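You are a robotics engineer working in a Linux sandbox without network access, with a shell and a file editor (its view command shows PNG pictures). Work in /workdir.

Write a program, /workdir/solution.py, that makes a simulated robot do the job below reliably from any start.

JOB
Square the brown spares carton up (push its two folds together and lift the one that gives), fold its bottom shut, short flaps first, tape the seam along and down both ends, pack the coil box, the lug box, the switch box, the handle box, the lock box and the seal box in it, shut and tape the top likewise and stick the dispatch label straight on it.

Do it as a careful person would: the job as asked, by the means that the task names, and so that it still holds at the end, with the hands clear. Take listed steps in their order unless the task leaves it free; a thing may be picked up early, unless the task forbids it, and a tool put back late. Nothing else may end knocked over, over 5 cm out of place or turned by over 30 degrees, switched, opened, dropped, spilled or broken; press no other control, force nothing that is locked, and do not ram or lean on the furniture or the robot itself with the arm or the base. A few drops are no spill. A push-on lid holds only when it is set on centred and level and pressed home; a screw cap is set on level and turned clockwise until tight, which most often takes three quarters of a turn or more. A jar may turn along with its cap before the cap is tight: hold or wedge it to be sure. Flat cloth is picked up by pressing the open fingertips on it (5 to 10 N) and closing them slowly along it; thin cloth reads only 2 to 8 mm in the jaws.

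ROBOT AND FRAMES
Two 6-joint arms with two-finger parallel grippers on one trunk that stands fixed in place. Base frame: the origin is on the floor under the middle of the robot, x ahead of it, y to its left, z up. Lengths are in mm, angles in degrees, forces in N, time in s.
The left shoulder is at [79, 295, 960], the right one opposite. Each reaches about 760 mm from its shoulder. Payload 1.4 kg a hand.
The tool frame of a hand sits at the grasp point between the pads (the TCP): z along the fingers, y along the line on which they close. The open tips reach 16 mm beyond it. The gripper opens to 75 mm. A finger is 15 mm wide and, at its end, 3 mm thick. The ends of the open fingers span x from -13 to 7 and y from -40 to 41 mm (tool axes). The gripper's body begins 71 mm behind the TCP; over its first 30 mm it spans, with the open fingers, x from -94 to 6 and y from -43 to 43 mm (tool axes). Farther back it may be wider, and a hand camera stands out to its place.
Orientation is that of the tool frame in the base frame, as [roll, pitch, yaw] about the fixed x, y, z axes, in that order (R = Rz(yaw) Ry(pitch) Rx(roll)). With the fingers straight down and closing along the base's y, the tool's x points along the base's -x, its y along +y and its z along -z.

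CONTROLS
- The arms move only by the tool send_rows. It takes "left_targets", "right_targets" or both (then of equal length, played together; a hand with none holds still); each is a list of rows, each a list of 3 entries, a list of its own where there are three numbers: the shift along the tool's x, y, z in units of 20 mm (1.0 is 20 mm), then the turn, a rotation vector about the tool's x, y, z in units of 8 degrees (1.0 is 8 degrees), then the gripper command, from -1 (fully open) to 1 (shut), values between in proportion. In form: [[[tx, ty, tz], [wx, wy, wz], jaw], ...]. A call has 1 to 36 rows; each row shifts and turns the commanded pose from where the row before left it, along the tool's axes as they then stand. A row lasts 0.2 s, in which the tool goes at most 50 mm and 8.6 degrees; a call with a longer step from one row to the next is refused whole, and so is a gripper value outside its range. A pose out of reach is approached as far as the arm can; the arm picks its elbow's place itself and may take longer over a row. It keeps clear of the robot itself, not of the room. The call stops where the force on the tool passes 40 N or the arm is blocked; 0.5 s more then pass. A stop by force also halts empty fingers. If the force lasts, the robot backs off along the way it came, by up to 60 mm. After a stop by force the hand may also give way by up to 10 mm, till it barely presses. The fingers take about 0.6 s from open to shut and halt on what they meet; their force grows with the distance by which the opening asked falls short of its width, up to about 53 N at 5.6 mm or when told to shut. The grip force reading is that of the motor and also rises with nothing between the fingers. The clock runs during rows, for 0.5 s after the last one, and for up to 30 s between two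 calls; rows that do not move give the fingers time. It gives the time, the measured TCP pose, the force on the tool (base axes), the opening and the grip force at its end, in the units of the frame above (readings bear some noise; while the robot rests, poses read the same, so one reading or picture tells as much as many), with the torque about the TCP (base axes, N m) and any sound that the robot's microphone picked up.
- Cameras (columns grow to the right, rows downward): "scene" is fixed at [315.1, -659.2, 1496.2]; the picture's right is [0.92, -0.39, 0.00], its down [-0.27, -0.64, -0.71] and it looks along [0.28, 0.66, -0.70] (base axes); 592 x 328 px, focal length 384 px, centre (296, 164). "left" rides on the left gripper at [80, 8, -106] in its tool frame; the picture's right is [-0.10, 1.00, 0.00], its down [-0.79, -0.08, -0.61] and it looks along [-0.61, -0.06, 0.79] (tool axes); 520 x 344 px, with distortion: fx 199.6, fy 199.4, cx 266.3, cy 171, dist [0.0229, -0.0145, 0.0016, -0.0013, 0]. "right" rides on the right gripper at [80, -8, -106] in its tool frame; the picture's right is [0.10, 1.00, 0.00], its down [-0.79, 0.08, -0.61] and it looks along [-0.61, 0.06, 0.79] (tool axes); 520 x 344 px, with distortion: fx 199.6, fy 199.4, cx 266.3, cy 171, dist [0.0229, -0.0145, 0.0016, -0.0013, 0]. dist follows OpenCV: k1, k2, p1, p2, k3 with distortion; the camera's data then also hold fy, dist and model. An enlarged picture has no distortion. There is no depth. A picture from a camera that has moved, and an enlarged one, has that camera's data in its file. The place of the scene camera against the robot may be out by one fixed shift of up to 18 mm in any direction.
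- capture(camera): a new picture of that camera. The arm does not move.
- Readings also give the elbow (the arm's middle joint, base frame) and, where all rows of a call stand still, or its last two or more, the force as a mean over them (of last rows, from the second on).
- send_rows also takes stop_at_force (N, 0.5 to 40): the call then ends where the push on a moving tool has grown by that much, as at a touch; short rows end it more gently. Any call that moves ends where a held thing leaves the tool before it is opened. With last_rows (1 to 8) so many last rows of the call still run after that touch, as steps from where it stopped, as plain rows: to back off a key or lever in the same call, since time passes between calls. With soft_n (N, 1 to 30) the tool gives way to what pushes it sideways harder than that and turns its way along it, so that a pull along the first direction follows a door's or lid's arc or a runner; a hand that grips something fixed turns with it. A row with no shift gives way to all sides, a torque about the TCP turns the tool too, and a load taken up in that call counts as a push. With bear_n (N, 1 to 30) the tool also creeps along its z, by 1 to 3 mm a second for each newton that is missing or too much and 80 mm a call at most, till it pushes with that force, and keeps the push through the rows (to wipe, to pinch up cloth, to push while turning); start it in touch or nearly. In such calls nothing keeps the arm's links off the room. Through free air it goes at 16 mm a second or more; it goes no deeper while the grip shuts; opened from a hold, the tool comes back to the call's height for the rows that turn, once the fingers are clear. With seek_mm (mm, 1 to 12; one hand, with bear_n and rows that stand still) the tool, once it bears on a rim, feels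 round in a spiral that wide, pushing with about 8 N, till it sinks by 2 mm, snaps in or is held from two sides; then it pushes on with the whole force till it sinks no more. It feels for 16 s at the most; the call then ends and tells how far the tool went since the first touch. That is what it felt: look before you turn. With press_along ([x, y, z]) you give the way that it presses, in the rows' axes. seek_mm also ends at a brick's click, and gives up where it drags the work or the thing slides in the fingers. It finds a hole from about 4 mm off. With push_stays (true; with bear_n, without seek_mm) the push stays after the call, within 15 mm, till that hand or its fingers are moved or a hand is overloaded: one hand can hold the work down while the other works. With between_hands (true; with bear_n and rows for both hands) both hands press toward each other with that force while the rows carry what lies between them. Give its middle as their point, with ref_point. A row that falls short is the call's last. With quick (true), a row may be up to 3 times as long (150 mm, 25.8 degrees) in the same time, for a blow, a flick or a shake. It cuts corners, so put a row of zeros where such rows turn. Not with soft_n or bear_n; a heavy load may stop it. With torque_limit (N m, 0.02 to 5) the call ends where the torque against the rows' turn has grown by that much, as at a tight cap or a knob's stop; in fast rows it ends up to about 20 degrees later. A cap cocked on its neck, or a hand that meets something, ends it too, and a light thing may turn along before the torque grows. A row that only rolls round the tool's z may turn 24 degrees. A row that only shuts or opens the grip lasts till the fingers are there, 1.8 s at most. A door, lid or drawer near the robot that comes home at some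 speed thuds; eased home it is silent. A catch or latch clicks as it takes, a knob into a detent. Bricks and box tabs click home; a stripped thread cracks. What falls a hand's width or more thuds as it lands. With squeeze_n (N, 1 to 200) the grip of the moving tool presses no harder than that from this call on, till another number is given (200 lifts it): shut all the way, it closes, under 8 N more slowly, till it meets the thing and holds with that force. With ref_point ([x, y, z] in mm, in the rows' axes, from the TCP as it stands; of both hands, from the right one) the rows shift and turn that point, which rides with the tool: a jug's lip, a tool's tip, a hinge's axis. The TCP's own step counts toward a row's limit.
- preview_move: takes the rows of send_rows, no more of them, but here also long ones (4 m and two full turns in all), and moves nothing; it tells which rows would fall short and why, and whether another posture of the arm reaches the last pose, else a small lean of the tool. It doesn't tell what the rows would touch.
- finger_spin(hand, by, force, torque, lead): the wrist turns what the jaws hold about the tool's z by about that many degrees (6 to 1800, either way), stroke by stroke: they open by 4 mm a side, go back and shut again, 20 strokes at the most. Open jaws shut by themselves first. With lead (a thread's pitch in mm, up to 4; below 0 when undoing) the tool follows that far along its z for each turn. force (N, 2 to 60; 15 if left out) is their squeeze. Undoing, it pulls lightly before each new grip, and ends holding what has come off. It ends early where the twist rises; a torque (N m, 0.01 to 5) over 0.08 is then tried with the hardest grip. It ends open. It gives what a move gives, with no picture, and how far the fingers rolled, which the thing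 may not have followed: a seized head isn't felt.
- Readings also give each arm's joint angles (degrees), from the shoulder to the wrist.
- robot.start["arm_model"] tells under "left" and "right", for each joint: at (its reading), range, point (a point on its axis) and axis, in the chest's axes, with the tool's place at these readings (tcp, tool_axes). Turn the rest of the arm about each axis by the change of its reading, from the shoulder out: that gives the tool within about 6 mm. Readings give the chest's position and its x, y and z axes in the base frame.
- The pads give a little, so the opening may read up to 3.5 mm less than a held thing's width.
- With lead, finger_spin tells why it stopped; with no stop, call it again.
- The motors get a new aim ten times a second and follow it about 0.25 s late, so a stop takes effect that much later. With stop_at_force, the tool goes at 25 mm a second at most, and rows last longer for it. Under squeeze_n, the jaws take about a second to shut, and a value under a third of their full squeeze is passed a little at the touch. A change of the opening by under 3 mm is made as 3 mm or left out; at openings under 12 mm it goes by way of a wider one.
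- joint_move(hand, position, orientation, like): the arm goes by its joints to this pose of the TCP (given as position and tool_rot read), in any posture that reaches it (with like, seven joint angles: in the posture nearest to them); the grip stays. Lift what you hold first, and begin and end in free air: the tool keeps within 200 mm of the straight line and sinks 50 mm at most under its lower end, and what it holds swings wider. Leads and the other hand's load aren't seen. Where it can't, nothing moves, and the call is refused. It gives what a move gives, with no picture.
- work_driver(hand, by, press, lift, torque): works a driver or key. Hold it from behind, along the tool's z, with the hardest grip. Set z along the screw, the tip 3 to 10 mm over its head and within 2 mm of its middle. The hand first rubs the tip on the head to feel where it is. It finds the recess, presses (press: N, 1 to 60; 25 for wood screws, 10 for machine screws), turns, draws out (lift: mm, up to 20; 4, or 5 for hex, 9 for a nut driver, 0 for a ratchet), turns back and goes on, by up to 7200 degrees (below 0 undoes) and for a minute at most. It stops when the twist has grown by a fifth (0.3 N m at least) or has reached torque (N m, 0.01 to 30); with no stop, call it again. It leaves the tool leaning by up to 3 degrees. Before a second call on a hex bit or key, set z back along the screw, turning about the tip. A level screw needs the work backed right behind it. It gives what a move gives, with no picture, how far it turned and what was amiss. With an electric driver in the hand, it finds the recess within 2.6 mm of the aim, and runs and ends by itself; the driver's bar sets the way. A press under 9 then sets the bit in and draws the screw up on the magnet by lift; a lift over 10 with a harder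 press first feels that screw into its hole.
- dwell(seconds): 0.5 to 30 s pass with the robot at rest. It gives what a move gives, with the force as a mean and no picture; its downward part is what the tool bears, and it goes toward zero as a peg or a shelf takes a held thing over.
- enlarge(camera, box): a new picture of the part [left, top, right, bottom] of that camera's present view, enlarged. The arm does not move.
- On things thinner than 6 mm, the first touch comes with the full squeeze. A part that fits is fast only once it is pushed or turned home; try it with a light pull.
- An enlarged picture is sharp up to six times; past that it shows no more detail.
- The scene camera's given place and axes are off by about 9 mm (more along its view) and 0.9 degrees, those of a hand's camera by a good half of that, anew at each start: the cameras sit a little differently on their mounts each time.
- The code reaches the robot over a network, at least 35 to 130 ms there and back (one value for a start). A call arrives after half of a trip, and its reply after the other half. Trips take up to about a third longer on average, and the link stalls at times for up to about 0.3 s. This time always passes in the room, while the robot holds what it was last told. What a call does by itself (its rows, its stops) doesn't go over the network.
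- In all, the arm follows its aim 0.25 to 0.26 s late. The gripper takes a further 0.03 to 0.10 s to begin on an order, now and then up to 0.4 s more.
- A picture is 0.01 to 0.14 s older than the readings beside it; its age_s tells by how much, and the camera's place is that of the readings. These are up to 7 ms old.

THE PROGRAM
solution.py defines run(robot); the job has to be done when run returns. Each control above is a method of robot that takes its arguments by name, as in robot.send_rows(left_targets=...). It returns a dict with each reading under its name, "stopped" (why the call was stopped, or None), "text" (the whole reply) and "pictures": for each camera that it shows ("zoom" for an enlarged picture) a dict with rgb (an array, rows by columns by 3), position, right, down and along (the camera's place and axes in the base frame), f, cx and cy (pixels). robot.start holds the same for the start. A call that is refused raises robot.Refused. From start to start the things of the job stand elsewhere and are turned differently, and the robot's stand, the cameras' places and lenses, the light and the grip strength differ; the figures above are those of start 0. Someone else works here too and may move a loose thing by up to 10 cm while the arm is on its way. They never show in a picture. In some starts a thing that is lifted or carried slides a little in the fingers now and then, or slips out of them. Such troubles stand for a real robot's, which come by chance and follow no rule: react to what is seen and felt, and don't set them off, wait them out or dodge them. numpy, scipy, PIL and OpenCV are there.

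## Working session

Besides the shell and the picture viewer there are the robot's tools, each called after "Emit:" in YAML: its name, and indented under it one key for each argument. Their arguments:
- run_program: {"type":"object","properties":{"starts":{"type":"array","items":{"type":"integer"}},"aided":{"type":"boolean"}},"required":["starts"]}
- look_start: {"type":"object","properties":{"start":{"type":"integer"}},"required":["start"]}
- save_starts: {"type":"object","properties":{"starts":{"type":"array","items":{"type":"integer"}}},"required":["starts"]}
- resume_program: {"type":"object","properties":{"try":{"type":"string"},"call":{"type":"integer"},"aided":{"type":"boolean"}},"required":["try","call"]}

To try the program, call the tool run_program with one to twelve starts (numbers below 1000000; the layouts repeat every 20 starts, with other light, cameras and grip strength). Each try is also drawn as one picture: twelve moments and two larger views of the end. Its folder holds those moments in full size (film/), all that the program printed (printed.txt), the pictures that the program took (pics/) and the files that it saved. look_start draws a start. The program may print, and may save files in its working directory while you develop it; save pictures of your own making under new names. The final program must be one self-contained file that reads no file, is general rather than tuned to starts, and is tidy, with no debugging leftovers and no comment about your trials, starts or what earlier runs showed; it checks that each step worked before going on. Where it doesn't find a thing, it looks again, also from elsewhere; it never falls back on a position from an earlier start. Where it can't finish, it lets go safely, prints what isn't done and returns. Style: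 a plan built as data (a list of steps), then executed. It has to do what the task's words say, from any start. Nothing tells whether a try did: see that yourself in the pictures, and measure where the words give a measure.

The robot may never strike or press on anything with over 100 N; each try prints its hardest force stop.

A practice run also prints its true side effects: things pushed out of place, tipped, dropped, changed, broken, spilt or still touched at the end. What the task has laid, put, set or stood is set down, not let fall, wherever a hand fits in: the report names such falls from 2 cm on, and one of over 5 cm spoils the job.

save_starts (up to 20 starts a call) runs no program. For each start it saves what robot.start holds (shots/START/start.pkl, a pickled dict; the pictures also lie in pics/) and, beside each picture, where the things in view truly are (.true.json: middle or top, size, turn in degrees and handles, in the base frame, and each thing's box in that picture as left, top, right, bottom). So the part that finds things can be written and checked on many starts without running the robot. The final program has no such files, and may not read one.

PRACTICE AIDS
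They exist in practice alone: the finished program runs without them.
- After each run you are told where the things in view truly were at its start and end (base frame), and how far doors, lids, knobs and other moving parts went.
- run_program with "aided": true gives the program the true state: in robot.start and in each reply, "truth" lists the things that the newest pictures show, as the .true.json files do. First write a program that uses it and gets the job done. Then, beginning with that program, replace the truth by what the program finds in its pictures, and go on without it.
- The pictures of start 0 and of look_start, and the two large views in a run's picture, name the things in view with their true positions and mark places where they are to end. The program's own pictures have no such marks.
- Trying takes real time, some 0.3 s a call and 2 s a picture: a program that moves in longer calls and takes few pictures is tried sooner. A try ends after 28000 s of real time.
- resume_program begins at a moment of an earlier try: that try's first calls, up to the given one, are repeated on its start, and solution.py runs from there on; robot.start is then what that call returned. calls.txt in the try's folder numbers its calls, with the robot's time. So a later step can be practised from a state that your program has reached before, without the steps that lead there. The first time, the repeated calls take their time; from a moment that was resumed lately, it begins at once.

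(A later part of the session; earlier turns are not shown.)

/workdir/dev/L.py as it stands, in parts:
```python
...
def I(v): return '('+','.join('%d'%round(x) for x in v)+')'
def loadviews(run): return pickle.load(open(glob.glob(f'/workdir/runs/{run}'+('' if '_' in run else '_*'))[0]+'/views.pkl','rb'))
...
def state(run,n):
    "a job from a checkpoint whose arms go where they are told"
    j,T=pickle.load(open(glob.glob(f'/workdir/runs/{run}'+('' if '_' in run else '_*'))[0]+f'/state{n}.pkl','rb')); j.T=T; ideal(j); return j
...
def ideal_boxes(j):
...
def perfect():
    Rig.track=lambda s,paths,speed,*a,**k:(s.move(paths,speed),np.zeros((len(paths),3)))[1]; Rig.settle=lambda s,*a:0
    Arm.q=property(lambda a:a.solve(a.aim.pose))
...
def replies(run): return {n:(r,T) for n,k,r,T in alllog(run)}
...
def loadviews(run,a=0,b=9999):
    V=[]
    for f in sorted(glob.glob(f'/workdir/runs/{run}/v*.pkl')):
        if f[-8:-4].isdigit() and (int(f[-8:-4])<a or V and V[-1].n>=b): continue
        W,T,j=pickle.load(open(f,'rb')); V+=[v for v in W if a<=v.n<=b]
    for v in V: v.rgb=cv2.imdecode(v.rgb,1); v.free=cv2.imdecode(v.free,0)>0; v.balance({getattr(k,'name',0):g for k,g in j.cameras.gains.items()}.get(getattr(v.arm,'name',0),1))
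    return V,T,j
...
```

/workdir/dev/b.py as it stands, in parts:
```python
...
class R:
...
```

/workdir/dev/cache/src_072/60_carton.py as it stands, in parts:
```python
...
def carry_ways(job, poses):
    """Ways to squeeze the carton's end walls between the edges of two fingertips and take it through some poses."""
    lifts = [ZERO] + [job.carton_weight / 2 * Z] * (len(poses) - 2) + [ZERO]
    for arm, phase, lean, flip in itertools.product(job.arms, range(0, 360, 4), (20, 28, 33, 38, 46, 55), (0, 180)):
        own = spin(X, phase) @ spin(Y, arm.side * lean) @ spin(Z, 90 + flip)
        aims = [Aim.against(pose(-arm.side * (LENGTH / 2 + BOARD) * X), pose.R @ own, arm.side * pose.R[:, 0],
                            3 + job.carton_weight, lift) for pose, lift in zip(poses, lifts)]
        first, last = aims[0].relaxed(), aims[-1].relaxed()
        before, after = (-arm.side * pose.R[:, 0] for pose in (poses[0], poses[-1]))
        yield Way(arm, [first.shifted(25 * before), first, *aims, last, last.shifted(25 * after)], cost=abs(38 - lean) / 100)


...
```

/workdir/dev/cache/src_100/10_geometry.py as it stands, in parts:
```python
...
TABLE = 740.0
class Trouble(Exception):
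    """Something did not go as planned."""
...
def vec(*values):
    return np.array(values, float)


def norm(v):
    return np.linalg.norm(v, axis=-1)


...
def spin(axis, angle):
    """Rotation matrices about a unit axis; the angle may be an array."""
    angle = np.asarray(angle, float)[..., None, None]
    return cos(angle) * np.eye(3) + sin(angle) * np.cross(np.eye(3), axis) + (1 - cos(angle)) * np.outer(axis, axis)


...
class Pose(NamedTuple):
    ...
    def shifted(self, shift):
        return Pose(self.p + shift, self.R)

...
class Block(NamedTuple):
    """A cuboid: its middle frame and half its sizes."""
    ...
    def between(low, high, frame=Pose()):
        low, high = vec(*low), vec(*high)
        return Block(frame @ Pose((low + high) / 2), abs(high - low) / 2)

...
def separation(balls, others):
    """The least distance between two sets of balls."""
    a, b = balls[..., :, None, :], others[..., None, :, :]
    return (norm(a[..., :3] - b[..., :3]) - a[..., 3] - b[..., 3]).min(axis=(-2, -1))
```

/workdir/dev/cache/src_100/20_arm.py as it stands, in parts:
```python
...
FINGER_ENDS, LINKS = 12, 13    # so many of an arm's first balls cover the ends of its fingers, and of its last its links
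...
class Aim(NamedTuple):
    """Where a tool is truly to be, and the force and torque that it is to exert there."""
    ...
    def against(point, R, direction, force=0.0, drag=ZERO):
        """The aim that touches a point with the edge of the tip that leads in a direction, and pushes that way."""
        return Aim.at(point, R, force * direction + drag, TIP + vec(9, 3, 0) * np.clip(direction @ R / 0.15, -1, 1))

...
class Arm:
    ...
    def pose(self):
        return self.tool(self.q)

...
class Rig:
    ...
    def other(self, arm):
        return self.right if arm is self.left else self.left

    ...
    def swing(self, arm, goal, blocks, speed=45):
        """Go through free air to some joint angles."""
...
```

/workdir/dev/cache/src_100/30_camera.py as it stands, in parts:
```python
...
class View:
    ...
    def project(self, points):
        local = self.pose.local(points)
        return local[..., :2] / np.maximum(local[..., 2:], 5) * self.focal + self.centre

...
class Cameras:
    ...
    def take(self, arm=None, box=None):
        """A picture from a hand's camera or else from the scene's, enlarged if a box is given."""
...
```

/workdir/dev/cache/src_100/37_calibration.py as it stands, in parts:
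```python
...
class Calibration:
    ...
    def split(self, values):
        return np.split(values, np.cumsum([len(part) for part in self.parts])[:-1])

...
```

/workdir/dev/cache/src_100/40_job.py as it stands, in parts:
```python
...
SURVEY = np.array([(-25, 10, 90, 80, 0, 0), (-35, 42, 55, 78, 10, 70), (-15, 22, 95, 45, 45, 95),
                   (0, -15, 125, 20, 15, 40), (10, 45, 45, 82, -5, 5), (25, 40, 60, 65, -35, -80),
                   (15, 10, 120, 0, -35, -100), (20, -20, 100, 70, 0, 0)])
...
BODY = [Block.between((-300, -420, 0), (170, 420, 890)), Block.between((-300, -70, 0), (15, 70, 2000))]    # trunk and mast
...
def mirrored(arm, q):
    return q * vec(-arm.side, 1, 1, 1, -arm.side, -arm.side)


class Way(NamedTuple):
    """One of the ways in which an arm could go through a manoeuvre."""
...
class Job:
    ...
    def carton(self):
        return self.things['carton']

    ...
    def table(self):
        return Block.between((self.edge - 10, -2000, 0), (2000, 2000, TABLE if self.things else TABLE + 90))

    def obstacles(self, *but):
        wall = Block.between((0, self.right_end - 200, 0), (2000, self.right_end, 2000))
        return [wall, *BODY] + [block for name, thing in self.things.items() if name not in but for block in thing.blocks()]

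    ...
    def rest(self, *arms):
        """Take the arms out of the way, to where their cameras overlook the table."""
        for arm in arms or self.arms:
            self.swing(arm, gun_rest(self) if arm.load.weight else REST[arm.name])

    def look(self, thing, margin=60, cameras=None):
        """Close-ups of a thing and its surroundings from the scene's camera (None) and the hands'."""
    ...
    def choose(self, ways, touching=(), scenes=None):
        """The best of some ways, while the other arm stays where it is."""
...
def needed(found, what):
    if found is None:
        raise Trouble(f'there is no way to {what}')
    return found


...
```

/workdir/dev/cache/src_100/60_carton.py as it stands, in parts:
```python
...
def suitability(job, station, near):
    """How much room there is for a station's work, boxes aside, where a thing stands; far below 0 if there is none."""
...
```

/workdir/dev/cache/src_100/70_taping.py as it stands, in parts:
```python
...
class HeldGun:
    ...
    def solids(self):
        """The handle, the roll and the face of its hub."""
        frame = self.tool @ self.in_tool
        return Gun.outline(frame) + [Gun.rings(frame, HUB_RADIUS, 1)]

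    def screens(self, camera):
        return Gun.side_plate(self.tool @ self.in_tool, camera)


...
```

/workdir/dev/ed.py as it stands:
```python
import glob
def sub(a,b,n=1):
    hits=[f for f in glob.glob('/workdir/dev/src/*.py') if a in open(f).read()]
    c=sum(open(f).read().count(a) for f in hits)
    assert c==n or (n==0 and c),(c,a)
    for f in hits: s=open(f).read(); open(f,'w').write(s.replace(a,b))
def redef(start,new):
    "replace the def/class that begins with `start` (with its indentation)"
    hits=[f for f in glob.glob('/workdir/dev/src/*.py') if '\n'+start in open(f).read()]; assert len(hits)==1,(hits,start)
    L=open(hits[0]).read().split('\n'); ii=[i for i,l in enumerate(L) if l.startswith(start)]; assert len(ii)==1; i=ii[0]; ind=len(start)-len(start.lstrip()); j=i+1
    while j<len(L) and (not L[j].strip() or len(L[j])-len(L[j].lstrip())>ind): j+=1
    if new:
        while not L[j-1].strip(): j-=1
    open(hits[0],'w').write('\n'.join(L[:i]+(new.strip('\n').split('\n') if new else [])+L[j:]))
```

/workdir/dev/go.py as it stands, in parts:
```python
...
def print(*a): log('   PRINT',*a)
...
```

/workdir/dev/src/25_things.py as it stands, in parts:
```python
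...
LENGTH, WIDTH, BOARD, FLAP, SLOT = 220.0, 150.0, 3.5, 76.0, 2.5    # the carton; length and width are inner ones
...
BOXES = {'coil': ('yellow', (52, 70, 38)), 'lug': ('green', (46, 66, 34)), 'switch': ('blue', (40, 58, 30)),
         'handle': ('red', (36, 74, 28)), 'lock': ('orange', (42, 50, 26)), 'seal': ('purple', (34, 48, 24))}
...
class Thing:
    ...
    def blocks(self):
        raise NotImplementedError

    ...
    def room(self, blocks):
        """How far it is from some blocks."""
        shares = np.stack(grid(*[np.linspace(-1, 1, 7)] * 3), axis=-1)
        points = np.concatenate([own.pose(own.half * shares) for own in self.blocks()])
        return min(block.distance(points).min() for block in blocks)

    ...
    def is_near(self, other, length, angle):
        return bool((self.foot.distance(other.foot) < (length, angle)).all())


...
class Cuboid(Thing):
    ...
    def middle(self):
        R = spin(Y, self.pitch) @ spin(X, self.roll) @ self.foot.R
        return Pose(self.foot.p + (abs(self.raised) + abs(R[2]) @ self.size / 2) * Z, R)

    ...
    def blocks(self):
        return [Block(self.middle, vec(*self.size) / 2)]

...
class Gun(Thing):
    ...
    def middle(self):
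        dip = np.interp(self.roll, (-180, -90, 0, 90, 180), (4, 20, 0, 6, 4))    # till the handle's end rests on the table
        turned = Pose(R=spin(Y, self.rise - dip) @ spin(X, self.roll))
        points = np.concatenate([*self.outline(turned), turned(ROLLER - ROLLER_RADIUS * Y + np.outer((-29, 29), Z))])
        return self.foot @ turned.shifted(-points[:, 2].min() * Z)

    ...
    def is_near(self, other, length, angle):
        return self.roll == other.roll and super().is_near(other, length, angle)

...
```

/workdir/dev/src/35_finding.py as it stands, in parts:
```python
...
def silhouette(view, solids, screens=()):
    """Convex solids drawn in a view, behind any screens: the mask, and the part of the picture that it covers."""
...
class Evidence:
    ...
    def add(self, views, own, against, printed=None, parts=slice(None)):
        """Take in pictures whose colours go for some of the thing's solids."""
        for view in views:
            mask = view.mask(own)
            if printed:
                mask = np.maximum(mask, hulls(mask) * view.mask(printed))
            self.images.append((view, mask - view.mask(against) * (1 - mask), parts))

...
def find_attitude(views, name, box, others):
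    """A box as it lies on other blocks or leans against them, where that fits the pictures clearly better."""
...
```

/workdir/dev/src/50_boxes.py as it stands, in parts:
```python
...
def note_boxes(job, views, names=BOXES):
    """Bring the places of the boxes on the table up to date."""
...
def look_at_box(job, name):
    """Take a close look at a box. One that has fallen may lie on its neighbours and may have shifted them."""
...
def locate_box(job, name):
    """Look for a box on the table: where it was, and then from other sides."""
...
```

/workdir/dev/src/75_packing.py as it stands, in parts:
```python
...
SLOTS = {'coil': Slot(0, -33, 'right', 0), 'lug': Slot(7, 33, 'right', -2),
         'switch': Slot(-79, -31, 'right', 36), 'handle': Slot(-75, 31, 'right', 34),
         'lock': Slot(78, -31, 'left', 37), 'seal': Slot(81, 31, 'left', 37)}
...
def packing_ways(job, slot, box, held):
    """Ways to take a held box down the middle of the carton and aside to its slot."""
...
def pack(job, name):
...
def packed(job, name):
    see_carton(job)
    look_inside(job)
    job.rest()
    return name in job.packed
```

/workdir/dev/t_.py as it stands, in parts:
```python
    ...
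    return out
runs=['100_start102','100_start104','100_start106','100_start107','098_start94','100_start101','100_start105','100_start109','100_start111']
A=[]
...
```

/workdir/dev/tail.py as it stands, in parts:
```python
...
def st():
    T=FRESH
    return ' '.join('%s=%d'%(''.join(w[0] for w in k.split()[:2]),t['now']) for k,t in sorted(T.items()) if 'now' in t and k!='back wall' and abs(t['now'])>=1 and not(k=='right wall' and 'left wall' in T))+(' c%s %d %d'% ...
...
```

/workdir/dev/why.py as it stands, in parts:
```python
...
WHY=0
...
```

```bash
cd /workdir/dev; cat > y_.py <<'E'
from ed import *
redef("def locate_box(",'''def locate_box(job, name):
    """Look for a box on the table: where it was, and then from other sides."""
    views, postures = [], list(SURVEY[[7, 0, 4, 6]])
    while not (name in job.things and look_at_box(job, name)):
        if not postures:
            raise Trouble(f'the {name} box is not in view')
        job.rest(job.right)
        job.swing(job.left, mirrored(job.left, postures.pop(0)))
        views += [job.cameras.take(camera) for camera in (None, *job.arms)]
        note_boxes(job, views, [name])
    return job.things[name]
''')
redef("def look_at_box(",'''def look_at_box(job, name):
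    """Whether a close look shows a box. One that has fallen may lie on its neighbours and may have shifted them."""
    views = job.look(job.things[name], 130)
    note_boxes(job, views, [name])
    if name not in job.things:
        return False
    box = job.things[name] = find_attitude(views, name, job.things[name], job.obstacles(name))
    if box.is_propped or job.attempt:
        neighbours = {key: other for key, other in job.things.items()
                      if key in BOXES and key != name and other.is_near(box, 90, 360) and not other.is_propped}
        note_boxes(job, views, neighbours)
        job.things = {**neighbours, **job.things}
    return True
''')
E
python3 y_.py
cat > x_.py <<'E'
exec(open('L.py').read())
perfect(); _look=look_at_box; _be=box_evidence
for run,cp,n,name in [('100_start102',532,533,'coil'),('100_start104',525,560,'coil'),('100_start106',892,930,'lug'),('100_start106',892,810,'coil'),('100_start107',535,602,'lug'),('100_start107',535,636,'lug'),('098_start94',675,679,'lug')]:
    V,T,j0=loadviews(run,n,n+2); j=state(run,cp); j.things=dict(j0.things); j.packed=dict(j0.packed); j.packed.pop(name,0); j.look=lambda *a:V; box_evidence=_be
    TT={}; R=replies(run)
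    for k in range(n-30,n+3): TT.update(R[k][1])
    if name not in j.things: j.things[name]=Cuboid(*j.G(TT[name+' box']['centre'])[:2],0,BOXES[name][1])
    _look(j,name); print('=====',run,n,[(k,I(j.things[k].middle.p-j.G(TT[k+' box']['centre'])),j.things[k].is_propped) for k in BOXES if k in j.things])
    ideal_boxes(j); WHY=1
    try: pack(j,name); print('OK')
    except Exception as e: print('EXC',repr(e))
E
python3 x_.py 2>&1 | cut -c1-230
```

```text
===== 100_start102 533 [('coil', '(-1,1,1)', np.True_), ('lug', '(0,-1,0)', np.False_), ('switch', '(0,1,0)', np.False_), ('handle', '(0,1,0)', np.False_), ('lock', '(1,1,0)', np.False_), ('seal', '(1,1,0)', np.False_)]
   way l  cost-1.28 margin(39,42) q6 lug=20 table=80 own(105,36) sep=343
   way r  cost0.20 margin(22,34) q4 carton=38 table=74 own(106,38) sep=92
   way r  cost0.38 margin(15,26,31,32,27,35) q4 =99 table=83 own() sep=233
OK
===== 100_start104 560 [('coil', '(-1,-1,-1)', np.True_), ('lug', '(-2,1,0)', np.False_), ('switch', '(-3,1,0)', np.False_), ('handle', '(-3,3,0)', np.False_), ('lock', '(0,-2,0)', np.False_), ('seal', '(-1,-1,0)', np.False_)]
   way l  cost-1.28 margin(14,30) q4 lock=27 table=65 own(107,38) sep=456
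   way r  cost0.20 margin(31,42) q4 carton=29 table=74 own(106,38) sep=67
   way r  cost0.25 margin(13,24,32,36,34,42) q4 =99 table=83 own() sep=397
OK
===== 100_start106 930 [('lug', '(0,1,0)', np.True_), ('switch', '(0,1,0)', np.False_), ('handle', '(-1,4,0)', np.False_), ('lock', '(0,1,0)', np.False_), ('seal', '(0,1,0)', np.False_)]
EXC KeyError('lug')
===== 100_start106 810 [('coil', '(0,2,0)', np.True_), ('lug', '(0,1,0)', np.False_), ('switch', '(0,1,0)', np.False_), ('handle', '(-1,4,0)', np.False_), ('lock', '(1,0,0)', np.False_), ('seal', '(0,0,0)', np.False_)]
EXC KeyError('coil')
===== 100_start107 602 [('lug', '(2,1,0)', np.True_), ('switch', '(1,2,0)', np.False_), ('handle', '(-1,3,0)', np.False_), ('lock', '(2,2,0)', np.False_), ('seal', '(2,3,0)', np.False_)]
   way l  cost-1.29 margin(25,40) q4 switch=23 table=105 own(105,36) sep=394
   way r  cost0.00 margin(18,30) q4 lock=37 table=67 own(104,35) sep=95
   way r  cost-0.02 margin(17,28,38,46,47,55) q4 =99 table=71 own() sep=223
OK
===== 100_start107 636 [('lug', '(1,1,0)', np.True_), ('switch', '(1,1,0)', np.False_), ('handle', '(-1,3,0)', np.False_), ('lock', '(2,3,0)', np.False_), ('seal', '(2,1,0)', np.False_)]
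   way l  cost-0.94 margin(27,42) q4 switch=19 table=98 own(100,34) sep=425
   way l  cost0.00 margin(54,48,49,50,52,57) q3 carton=21 table=102 own(90,41,37,43,43,88) sep=268
   way l  cost0.00 margin(54,48,49,50,52,57) q3 carton=21 table=102 own(90,41,37,43,43,88) sep=268
   way l  cost0.00 margin(54,48,49,50,52,57) q3 carton=21 table=102 own(90,41,37,43,43,88) sep=268
   way r  cost0.00 margin(16,29) q4 carton=23 table=99 own(105,38) sep=103
   way r  cost0.11 margin(15,27,35,41,39,47) q4 =99 table=103 own() sep=243
OK
===== 098_start94 679 [('lug', '(-1,-2,-1)', np.True_), ('switch', '(-2,3,0)', np.False_), ('handle', '(0,-2,0)', np.False_), ('lock', '(-2,-2,0)', np.False_), ('seal', '(-1,0,0)', np.False_)]
   way l  cost-1.10 margin(33,46) q4 lock=5 table=81 own(97,30) sep=463
   way r  cost0.10 margin(15,22) q4 seal=41 table=63 own(101,33) sep=33
   way r  cost-0.02 margin(15,26,36,44,45,53) q4 =99 table=75 own() sep=397
OK
```

```bash
cd /workdir/dev; sed -i 's/j=state(run,cp);/j=state(run,cp); j.attempt=0;/' x_.py; python3 x_.py 2>&1 | cut -c1-130 | grep -A5 start106; rm cache/boxsets.pkl; python3 b.py go BOXDROPS=1; ./sm 100 | grep -v "seen\|NOT OK\|reset\|dropped\|PRINT" | grep -v "carton err" | cut -c1-150 | awk '/start10[2467]/{p=0} /start1(01|03|05|08|09|11)/{p=1} p' | head -90
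```

```text
===== 100_start106 930 [('lug', '(0,1,0)', np.True_), ('switch', '(0,1,0)', np.False_), ('handle', '(-1,4,0)', np.False_), ('lock'
   way l  cost-1.22 margin(28,40) q4 lock=21 table=94 own(105,36) sep=383
   way r  cost0.20 margin(25,37) q4 carton=23 table=70 own(107,38) sep=130
   way r  cost0.11 margin(17,29,37,43,40,48) q4 =99 table=77 own() sep=247
OK
===== 100_start106 810 [('coil', '(0,2,0)', np.True_), ('lug', '(0,1,0)', np.False_), ('switch', '(0,1,0)', np.False_), ('handle',
   way l  cost-1.22 margin(42,55) q4 seal=29 table=52 own(105,36) sep=474
   way r  cost0.10 margin(22,34) q4 carton=25 table=75 own(108,39) sep=114
   way r  cost0.38 margin(16,28,33,33,29,37) q4 =99 table=80 own() sep=237
OK
===== 100_start107 602 [('lug', '(2,1,0)', np.True_), ('switch', '(1,2,0)', np.False_), ('handle', '(-1,3,0)', np.False_), ('lock'
smoke ok send_rows
# 100_start101
   boxes off [('switch', '(171,-296,0)')]
== 21 pack the switch box  #693
   !! DROPPED right (348,232,861) over (493,8,755) 0
  !! 718 1197.9 {'left hand out of reach, approached as far as the arm can': 'row 5 (row 5: the arm would meet the other arm; short by 10.0 mm and 2.0
   EXC done Trouble('left hand out of reach, approached as far as the arm can') #720 ['packed', 'see_carton', 'rest', 'swing', 'swing', 'send']
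== 22 pack the handle box  #782
   !! DROPPED right (339,91,944)  (289,201,754) 0
== 24 pack the lock box  #891
  !! 909 1447.2 {'heard': 'thud'}
   !! DROPPED left (471,129,995)  (527,136,753) 0
== 25 pack the seal box  #963
  !! 981 1526.3 {'heard': 'thud'}
   !! DROPPED left (416,234,912)  (419,248,752) 180
== 38 rub it down  #1289
FINISHED real 2810 s
# 100_start103
== 22 pack the handle box  #734
   NO WAY r  cost0.00 margin(-6,-6) q3 lock=66 table=49 own(85,31) sep=-6
   EXC act Trouble('there is no way to take the handle box') #769 ['pack', 'pick_box', 'needed']
== 22 pack the handle box AGAIN 1 #778
== 24 pack the lock box  #868
   !! DROPPED left (451,195,943) over (452,201,769) 33
== 25 pack the seal box  #951
  !! 971 1453.9 {'heard': 'thud'}
   !! DROPPED left (426,156,981)  (446,161,752) 0
== 26 fold the short top flaps  #1023
== 26 fold the short top flaps AGAIN 1 #1041
== 38 rub it down  #1298
FINISHED real 2704 s
# 100_start105
   boxes off [('seal', '(-40,19,0)')]
== 22 pack the handle box  #802
   boxes off [('seal', '(-40,19,0)')]
== 23 bring the carton between the hands  #848
   boxes off [('seal', '(-40,19,0)')]
== 24 pack the lock box  #865
  !! 882 1411.3 {'heard': 'thud'}
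   !! DROPPED left (391,166,904) over (398,144,753) 0
   boxes off [('seal', '(-40,19,0)')]
== 24 pack the lock box  #896
   boxes off [('seal', '(-36,22,0)')]
== 25 pack the seal box  #980
  !! 1006 1581.0 {'heard': 'thud'}
   !! DROPPED left (388,153,972)  (412,103,752) 0
== 38 rub it down  #1329
FINISHED real 2882 s
# 100_start108
== 21 pack the switch box  #570
  !! 615 1053.6 {'heard': 'thud'}
   !! DROPPED right (303,33,996)  (297,67,755) 0
== 22 pack the handle box  #695
   !! DROPPED left (367,200,829) over (387,235,754) 0
== 24 pack the lock box  #809
  !! 827 1321.2 {'heard': 'thud'}
   !! DROPPED left (469,94,975)  (488,100,753) 0
== 25 pack the seal box  #884
  !! 901 1402.3 {'heard': 'thud'}
   !! DROPPED left (437,189,984)  (511,207,764) 90
== 38 rub it down  #1213
FINISHED real 2654 s
# 100_start109
== 21 pack the switch box  #775
  !! 796 1304.6 {'heard': 'thud'}
   !! DROPPED right (432,20,1029)  (437,54,755) 0
== 22 pack the handle box  #871
  !! 913 1459.0 {'heard': 'thud'}
   !! DROPPED right (276,66,1005)  (300,75,754) 0
== 24 pack the lock box  #1007
  !! 1024 1616.2 {'heard': 'thud'}
   !! DROPPED left (387,241,905)  (396,235,753) 0
== 25 pack the seal box  #1075
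   !! DROPPED left (341,245,874)  (333,222,752) 0
== 38 rub it down  #1401
FINISHED real 2928 s
# 100_start111
== 21 pack the switch box  #661
  !! 676 1160.1 {'heard': 'thud'}
   !! DROPPED right (302,36,994)  (318,68,755) 0
== 22 pack the handle box  #755
  !! 795 1344.6 {'heard': 'thud'}
   !! DROPPED right (430,-28,995)  (456,15,754) 0
== 24 pack the lock box  #915
   !! DROPPED left (536,232,885) over (551,263,777) 0
== 25 pack the seal box  #1012
  !! 1029 1672.3 {'heard': 'thud'}
   !! DROPPED left (484,158,968)  (506,208,752) 180
== 38 rub it down  #1335
FINISHED real 2884 s
```

```bash
cd /workdir/dev; cat lint.py; python3 lint.py | cut -c1-170 | head -30; awk 'length>120' src/*.py | wc -l;  awk 'length>125' src/*.py | wc -l; awk 'length>130' src/*.py | wc -l; grep -n "^ *log(" src/*.py | cut -c1-120
```

```text
import ast,glob,re,collections
src=''.join(l for f in sorted(glob.glob('/workdir/dev/src/*.py')) for l in open(f) if not l.lstrip().startswith('log('))
t=ast.parse(src); used=collections.Counter()
for n in ast.walk(t):
    if isinstance(n,ast.Name) and isinstance(n.ctx,ast.Load): used[n.id]+=1
    if isinstance(n,ast.Attribute) and isinstance(n.ctx,ast.Load): used[n.attr]+=1
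    if isinstance(n,ast.keyword): used[n.arg]+=1
for n in ast.walk(t):
    if isinstance(n,(ast.FunctionDef,ast.ClassDef)) and not used[n.name] and not n.name.startswith('__'): print('unused def',n.name)
    if isinstance(n,ast.alias) and not used[n.asname or n.name]: print('unused import',n.name)
    if isinstance(n,ast.Attribute) and isinstance(n.ctx,ast.Store) and not used[n.attr]: print('unused attr',n.attr)
    if isinstance(n,ast.FunctionDef):
        loads={m.id for m in ast.walk(n) if isinstance(m,ast.Name) and isinstance(m.ctx,ast.Load)}
        st={m.id for m in ast.walk(n) if isinstance(m,ast.Name) and isinstance(m.ctx,ast.Store)}|{a.arg for a in n.args.args}
        if st-loads-{'_','self'}: print('unused local',n.name,st-loads-{'_','self'})
for n in t.body:
    if isinstance(n,ast.Assign):
        for m in ast.walk(n.targets[0]):
            if isinstance(m,ast.Name) and not used[m.id]: print('unused const',m.id)
names=[n.name for n in t.body if isinstance(n,(ast.FunctionDef,ast.ClassDef))]; print([n for n,c in collections.Counter(names).items() if c>1])
for i,l in enumerate(src.splitlines()):
    if len(l)>120: print(l)
unused def run
[]
FINGER_ENDS, LINKS = 12, 13    # so many of an arm's first balls cover the ends of its fingers, and of its last its links
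            return np.min([clearance(balls, blocks), separation(balls, other) - 25, arm.elbow_room(balls), outreach], axis=0)
    """The tape gun: x from the handle towards the roller. It belongs on its side, but may have rolled over in a fall."""
        dip = np.interp(self.roll, (-180, -90, 0, 90, 180), (4, 20, 0, 6, 4))    # till the handle's end rests on the table
        level = np.median(table[:, 0]) if len(table) > 60 else 0.9 * np.median(np.append(self.rgb.max(axis=2)[self.free], 255))
    """For each cell of a level map, the share of the views that see it, past any screen, in one of the named colours."""
            mask, window = silhouette(view, solids[parts], thing.screens(view.pose.p) if hasattr(thing, 'screens') else ())
    """A box that lies in a region of the map, on whichever side but more likely in a given shape; None if none is seen."""
            rough = [evidence.fit([Cuboid(x, y, yaw, each, raised)], rounds=2, x=6, y=6, yaw=14) for yaw in range(-90, 90, 45)]
    drop = np.maximum(-np.gradient(green, axis=1), 0) * np.maximum(np.roll(inside, 4, axis=1), np.roll(inside, 5, axis=1))
            by_point = np.stack([dot(view.project(points + axis) - view.project(points), outward) for axis in (X, Y, Z)], -1)
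BODY = [Block.between((-300, -420, 0), (170, 420, 890)), Block.between((-300, -70, 0), (15, 70, 2000))]    # trunk and mast
        return [wall, *BODY] + [block for name, thing in self.things.items() if name not in but for block in thing.blocks()]
        rated = sorted(((self.rate(way, touching, scenes), way) for way in ways), key=lambda pair: pair[1].cost - pair[0])
    fixtures = [block for name in ('gun', 'feeder', 'card') if name in job.things for block in job.things[name].blocks()]
            cost = 0.3 * abs(lean - leans[0]) / np.ptp(leans) + abs(tilt) / 25 + 0.3 * (play < 20) + 0.2 * (width > min(box.size[:2]))
    balls = np.stack([x, y, np.full_like(x, TABLE + 15), np.full_like(x, norm(vec(*box.size[:2])) / 2)], axis=-1)[:, None]
    worth = np.clip(onward, -0.3, 0.8) + np.minimum(room[spots], 28) / 50 - norm(feet.p[:, :2] - (job.edge + 60, 100)) / 400
            yield Way(arm, [Aim.against(edge((x, 0, z)), R, edge.R[:, 0]) for x, z in course], cost=lean / 100 - room / 50)
    """Look at the carton after it has been carried; while it is empty, it may have swung round between the fingertips."""
    spots = [(max(wanted.x + x, job.edge + inset), wanted.y + y) for x in range(0, -75, -10) for y in range(-70, 50, 10)]
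    return carton.is_near(place, 8, 3) or carton.is_near(place, length, angle) and suitability(job, station, carton) > -5
    for arm, along, near, lean in itertools.product(job.arms, (60, 90, 115, 140), (40, -20, -55, -95), (0, 10, 25, 40, 55)):
        yield Way(job.left, aims + [Aim.at(crease, R, push * inward - (3 + push / 4) * Z) for push in pushes], cost=toe / 100)
    """Lean the walls past upright, so that they spring back square; while they are low, the left hand backs the carton up."""
    """Ways to squeeze the carton between the edges of two fingertips, either side of `hold`, and take it through poses."""
        own, spot = spin(X, phase) @ spin(Y, arm.side * lean) @ spin(Z, 90 + flip), hold - arm.side * (LENGTH / 2 + BOARD) * X
        aims = [Aim.against(pose(spot), pose.R @ own, arm.side * pose.R[:, 0], squeeze, lift) for pose, lift in zip(poses, lifts)]
43
12
3
src/50_boxes.py:91:    log('   between',support) if support<.85 else 0
src/60_carton.py:328:    log('   felt',job.carton.left,job.carton.right)
src/70_taping.py:328:            log('   tint',look,I(100*(tint[:, :2].min(axis=1) - tint[:, 2:].mean(axis=1)) * clear))
src/80_label.py:79:    log('   held',[(I((h.turn,h.aside,h.free,h.droop)),'%.3f %.2f'%(evidence.score(h)/evidence.score(
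src/80_label.py:113:    log('   label',I(carton.lid.local(label.middle.p)),label.yaw-place.yaw,evidence.support(label))
```

```bash
cd /workdir/dev; awk 'length>120 && $0 !~ /^ *log\(/ {print substr(FILENAME,5,2) ":" FNR ":" $0}' src/6*.py src/7*.py src/8*.py src/9*.py | tail -n +9; grep -n -B2 -A1 "outreach\], axis" src/20_arm.py; grep -n -B1 -A1 "by_point = \|drop = np.max" src/37*.py; grep -n -B1 -A2 "rated = sorted" src/40_job.py
```

```text
60:210:        aims = [Aim.against(pose(spot), pose.R @ own, arm.side * pose.R[:, 0], squeeze, lift) for pose, lift in zip(poses, lifts)]
60:213:        yield Way(arm, [first.shifted(25 * before), first, *aims, last, last.shifted(25 * after)], cost=abs(38 - lean) / 100)
60:291:    for toe, lean, roll, straighten in itertools.product(range(-75, 76, 25), (25, 38, 50, 62), range(-90, 91, 45), (0, 28)):
60:296:        yield Way(arm, [aims[0].shifted(-25 * flaps[0].R[:, 1])] + aims, cost=abs(toe) / 300 + abs(lean - 50) / 200, note=name)
70:4:GUN_BALLS = ([(x, -27, 0, 17) for x in (-180, -150, -120)] + [(30 * cos(a), 30 * sin(a), 0, 33) for a in range(0, 360, 60)]
70:97:    spots += [(middle.p + height * R[:, 2], heading, height / 40 - 0.9) for height in (36, 44) for heading in (0, 180)] * gun.on_edge
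70:130:        yield Way(job.right, [hold.shifted(back + 60 * Z), hold.shifted(back), hold], 66, abs(R[:, 2] @ gun.foot.R[:, 0]))
70:195:    evidence.add(views[-1:], 'blue', 'tape table carton', parts=slice(2, 3))    # the hub shows even where the roll gleams
70:283:        yield Way(job.left, [press.relaxed().shifted(40 * Z), press.relaxed()] + [press] * 4, cost=lean / 200 + along / 300)
75:18:DESCENT = ((190, 15, 1.5, 1), (140, 15, 0.25, 1), (95, 15, 0.25, 0.8), (52, 15, 0.25, 0.4), (44, 3, 0.03, 0), (0, 0, 0, 0))
75:52:    way = needed(job.choose(packing_ways(job, SLOTS[name], held.stood, held.underside), ['carton'], []), f'put the {name} box in')
80:39:        aims = [pinch.shifted(-45 * along), pinch, pinch.shifted(50 * Z + 8 * along), pinch.shifted(120 * Z - 30 * along)]
80:65:        yield Way(job.left, [aims[0].shifted(35 * Z), *aims, aims[-1].shifted(-40 * lid.R[:, 0])], cost=(66 - lean) / 60)
80:78:    _, job.held_label = max(zip((1.3, 1.15, 1), (as_taken, shifted, turned)), key=lambda fit: fit[0] * evidence.score(fit[1]))
90:29:    *(Step(f'pack the {name} box', pack, packed, (name,), 'turning', 6) for name in ('coil', 'lug', 'switch', 'handle')),
309-            balls = arm.balls(q)
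310-            outreach = dot(arm.frames(q)[-1].p - arm.base, spin(Z, q[..., 0])[..., 0]) - 20
311:            return np.min([clearance(balls, blocks), separation(balls, other) - 25, arm.elbow_room(balls), outreach], axis=0)
312-
40-                           for image in (view.rgb[..., 1], view.mask(colour), view.free))
41:    drop = np.maximum(-np.gradient(green, axis=1), 0) * np.maximum(np.roll(inside, 4, axis=1), np.roll(inside, 5, axis=1))
42-    near = abs(reach - reach[drop.argmax(axis=1), None]) <= 4 * (reach[1] - reach[0])
--
123-            points = starts[found]
124:            by_point = np.stack([dot(view.project(points + axis) - view.project(points), outward) for axis in (X, Y, Z)], -1)
125-            slope = -np.hstack([by_point, np.cross(points - view.pose.p, by_point)]) @ view_slopes
168-        """The best ways for the left and the right arm to go through together."""
169:        rated = sorted(((self.rate(way, touching, scenes), way) for way in ways), key=lambda pair: pair[1].cost - pair[0])
170-        sides = [list(itertools.islice(((ease, way, arm.balls(way.joints(), way.gap)) for ease, way in rated
171-                                        if way.arm is arm and ease > 0 and way.is_allowed()), 30)) for arm in self.arms]
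```

```bash
cd /workdir/dev; cp -r src cache/src_prewrap; cat > y_.py <<'E'
from ed import *
import glob
def brk(head, tail, indent=None):
    "break the long line that holds head+tail between them; align with the innermost open bracket"
    for f in sorted(glob.glob('src/*.py')):
        L=open(f).read().split('\n')
        for i,l in enumerate(L):
            k=l.find(head+' '+tail)
            if len(l)>120 and k>=0:
                a,b=l[:k+len(head)],l[k+len(head)+1:]; st=[]
                for c,ch in enumerate(a):
                    if ch in '([{': st.append(c)
                    elif ch in ')]}' and st: st.pop()
                L[i:i+1]=[a,' '*(st[-1]+1 if indent is None else indent)+b]; open(f,'w').write('\n'.join(L)); return
    print('NOT FOUND',head,tail)
sub("FINGER_ENDS, LINKS = 12, 13    # so many of an arm's first balls cover the ends of its fingers, and of its last its links",
    "FINGER_ENDS = 12    # so many of an arm's first balls cover the ends of its fingers\nLINKS = 13          # and so many of its last ones cover its links") if 1 else 0
brk("separation(balls, other) - 25,","arm.elbow_room")
sub('It belongs on its side, but may have rolled over in a fall."""','It belongs on its side, but may roll over in a fall."""')
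sub("# till the handle's end rests on the table","# till the handle's end is on the table")
sub("        level = np.median(table[:, 0]) if len(table) > 60 else 0.9 * np.median(np.append(self.rgb.max(axis=2)[self.free], 255))",
    "        brightness = np.append(self.rgb.max(axis=2)[self.free], 255)\n        level = np.median(table[:, 0]) if len(table) > 60 else 0.9 * np.median(brightness)")
sub("the share of the views that see it, past any screen, in one of the named colours.","the share of the views that see it, past any screen, in one of some colours.")
sub("            mask, window = silhouette(view, solids[parts], thing.screens(view.pose.p) if hasattr(thing, 'screens') else ())",
    "            screens = thing.screens(view.pose.p) if hasattr(thing, 'screens') else ()\n            mask, window = silhouette(view, solids[parts], screens)")
sub("A box that lies in a region of the map, on whichever side but more likely in a given shape; None if none is seen.","A box in a region of the map, on whichever side but more likely in a given shape; None if none is seen.")
brk("rounds=2, x=6, y=6, yaw=14)","for yaw")
sub("    drop = np.maximum(-np.gradient(green, axis=1), 0) * np.maximum(np.roll(inside, 4, axis=1), np.roll(inside, 5, axis=1))",
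    "    was_inside = np.maximum(np.roll(inside, 4, axis=1), np.roll(inside, 5, axis=1))\n    drop = np.maximum(-np.gradient(green, axis=1), 0) * was_inside")
brk("view.project(points), outward)","for axis")
sub("BODY = [Block.between((-300, -420, 0), (170, 420, 890)), Block.between((-300, -70, 0), (15, 70, 2000))]    # trunk and mast",
    "BODY = [Block.between((-300, -420, 0), (170, 420, 890)),    # the trunk\n        Block.between((-300, -70, 0), (15, 70, 2000))]      # the mast")
sub("        return [wall, *BODY] + [block for name, thing in self.things.items() if name not in but for block in thing.blocks()]",
    "        things = [thing for name, thing in self.things.items() if name not in but]\n        return [wall, *BODY] + [block for thing in things for block in thing.blocks()]")
brk("for way in ways),","key=lambda pair")
sub("    fixtures = [block for name in ('gun', 'feeder', 'card') if name in job.things for block in job.things[name].blocks()]",
    "    fixtures = job.obstacles('carton', 'label', *BOXES)") if 0 else brk("if name in job.things","for block in job.things[name]")
sub("            cost = 0.3 * abs(lean - leans[0]) / np.ptp(leans) + abs(tilt) / 25 + 0.3 * (play < 20) + 0.2 * (width > min(box.size[:2]))",
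    "            cost = 0.3 * abs(lean - leans[0]) / np.ptp(leans) + abs(tilt) / 25\n            cost += 0.3 * (play < 20) + 0.2 * (width > min(box.size[:2]))")
sub("    balls = np.stack([x, y, np.full_like(x, TABLE + 15), np.full_like(x, norm(vec(*box.size[:2])) / 2)], axis=-1)[:, None]",
    "    radius = norm(vec(*box.size[:2])) / 2\n    balls = np.stack([x, y, np.full_like(x, TABLE + 15), np.full_like(x, radius)], axis=-1)[:, None]")
sub("    worth = np.clip(onward, -0.3, 0.8) + np.minimum(room[spots], 28) / 50 - norm(feet.p[:, :2] - (job.edge + 60, 100)) / 400",
    "    detour = norm(feet.p[:, :2] - (job.edge + 60, 100))\n    worth = np.clip(onward, -0.3, 0.8) + np.minimum(room[spots], 28) / 50 - detour / 400")
sub("            yield Way(arm, [Aim.against(edge((x, 0, z)), R, edge.R[:, 0]) for x, z in course], cost=lean / 100 - room / 50)",
    "            aims = [Aim.against(edge((x, 0, z)), R, edge.R[:, 0]) for x, z in course]\n            yield Way(arm, aims, cost=lean / 100 - room / 50)")
sub("Look at the carton after it has been carried; while it is empty, it may have swung round between the fingertips.","Look at the carton after it has been carried; an empty one may have swung round between the fingertips.")
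brk("wanted.y + y)","for x in range(0, -75")
sub("    return carton.is_near(place, 8, 3) or carton.is_near(place, length, angle) and suitability(job, station, carton) > -5",
    "    if carton.is_near(place, 8, 3):\n        return True\n    return carton.is_near(place, length, angle) and suitability(job, station, carton) > -5")
brk("(40, -20, -55, -95),","(0, 10, 25, 40, 55)")
brk("for push in pushes],","cost=toe")
sub("Lean the walls past upright, so that they spring back square; while they are low, the left hand backs the carton up.","Lean the walls past upright, to spring back square; while they are low, the left hand backs the carton up.")
sub("Ways to squeeze the carton between the edges of two fingertips, either side of `hold`, and take it through poses.","Ways to squeeze the carton between two fingertips, either side of `hold`, and take it through poses.")
sub("        own, spot = spin(X, phase) @ spin(Y, arm.side * lean) @ spin(Z, 90 + flip), hold - arm.side * (LENGTH / 2 + BOARD) * X",
    "        own = spin(X, phase) @ spin(Y, arm.side * lean) @ spin(Z, 90 + flip)\n        spot = hold - arm.side * (LENGTH / 2 + BOARD) * X")
brk("squeeze, lift)","for pose, lift")
brk("last.shifted(25 * after)],","cost=abs(38")
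brk("(25, 38, 50, 62),","range(-90, 91, 45)")
brk("+ aims,","cost=abs(toe) / 300")
brk("(-180, -150, -120)]","+ [(30 * cos")
brk("height / 40 - 0.9)","for height")
brk("hold], 66,","abs(R[:, 2]")
sub("    evidence.add(views[-1:], 'blue', 'tape table carton', parts=slice(2, 3))    # the hub shows even where the roll gleams",
    "    evidence.add(views[-1:], 'blue', 'tape table carton', parts=slice(2, 3))    # the hub shows even if the roll gleams")
brk("+ [press] * 4,","cost=lean / 200")
brk("(52, 15, 0.25, 0.4),","(44, 3")
sub("    way = needed(job.choose(packing_ways(job, SLOTS[name], held.stood, held.underside), ['carton'], []), f'put the {name} box in')",
    "    ways = packing_ways(job, SLOTS[name], held.stood, held.underside)\n    way = needed(job.choose(ways, ['carton'], []), f'put the {name} box in')")
brk("pinch,","pinch.shifted(50 * Z")
brk("lid.R[:, 0])],","cost=(66")
brk("(as_taken, shifted, turned)),","key=lambda fit")
brk("'turning', 6)","for name in ('coil'")
E
python3 y_.py; python3 lint.py | cut -c1-170; diff -r cache/src_prewrap src | grep -c '^>' ; grep -n -A3 "^GUN_BALLS" src/70_taping.py; OMP_NUM_THREADS=1 timeout 300 python3 feas.py 1 2>&1 | tail -3 | cut -c1-200; python3 b.py go BOXDROPS=1
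```

```text
unused def run
[]
77
4:GUN_BALLS = ([(x, -27, 0, 17) for x in (-180, -150, -120)]
5-             + [(30 * cos(a), 30 * sin(a), 0, 33) for a in range(0, 360, 60)]
6-             + [(x, y, z, r) for x, y, r in ((72, -45, 22), (104, -60, 14)) for z in (-15, 15)])
7-TAPING_GRIP = Pose(HANDLE, fingers(0, 15, 180))
1 ta(418,-170) 8:0.25 12:0.17 33:0.12 se,lu,sw,lu  70s
smoke ok send_rows
```

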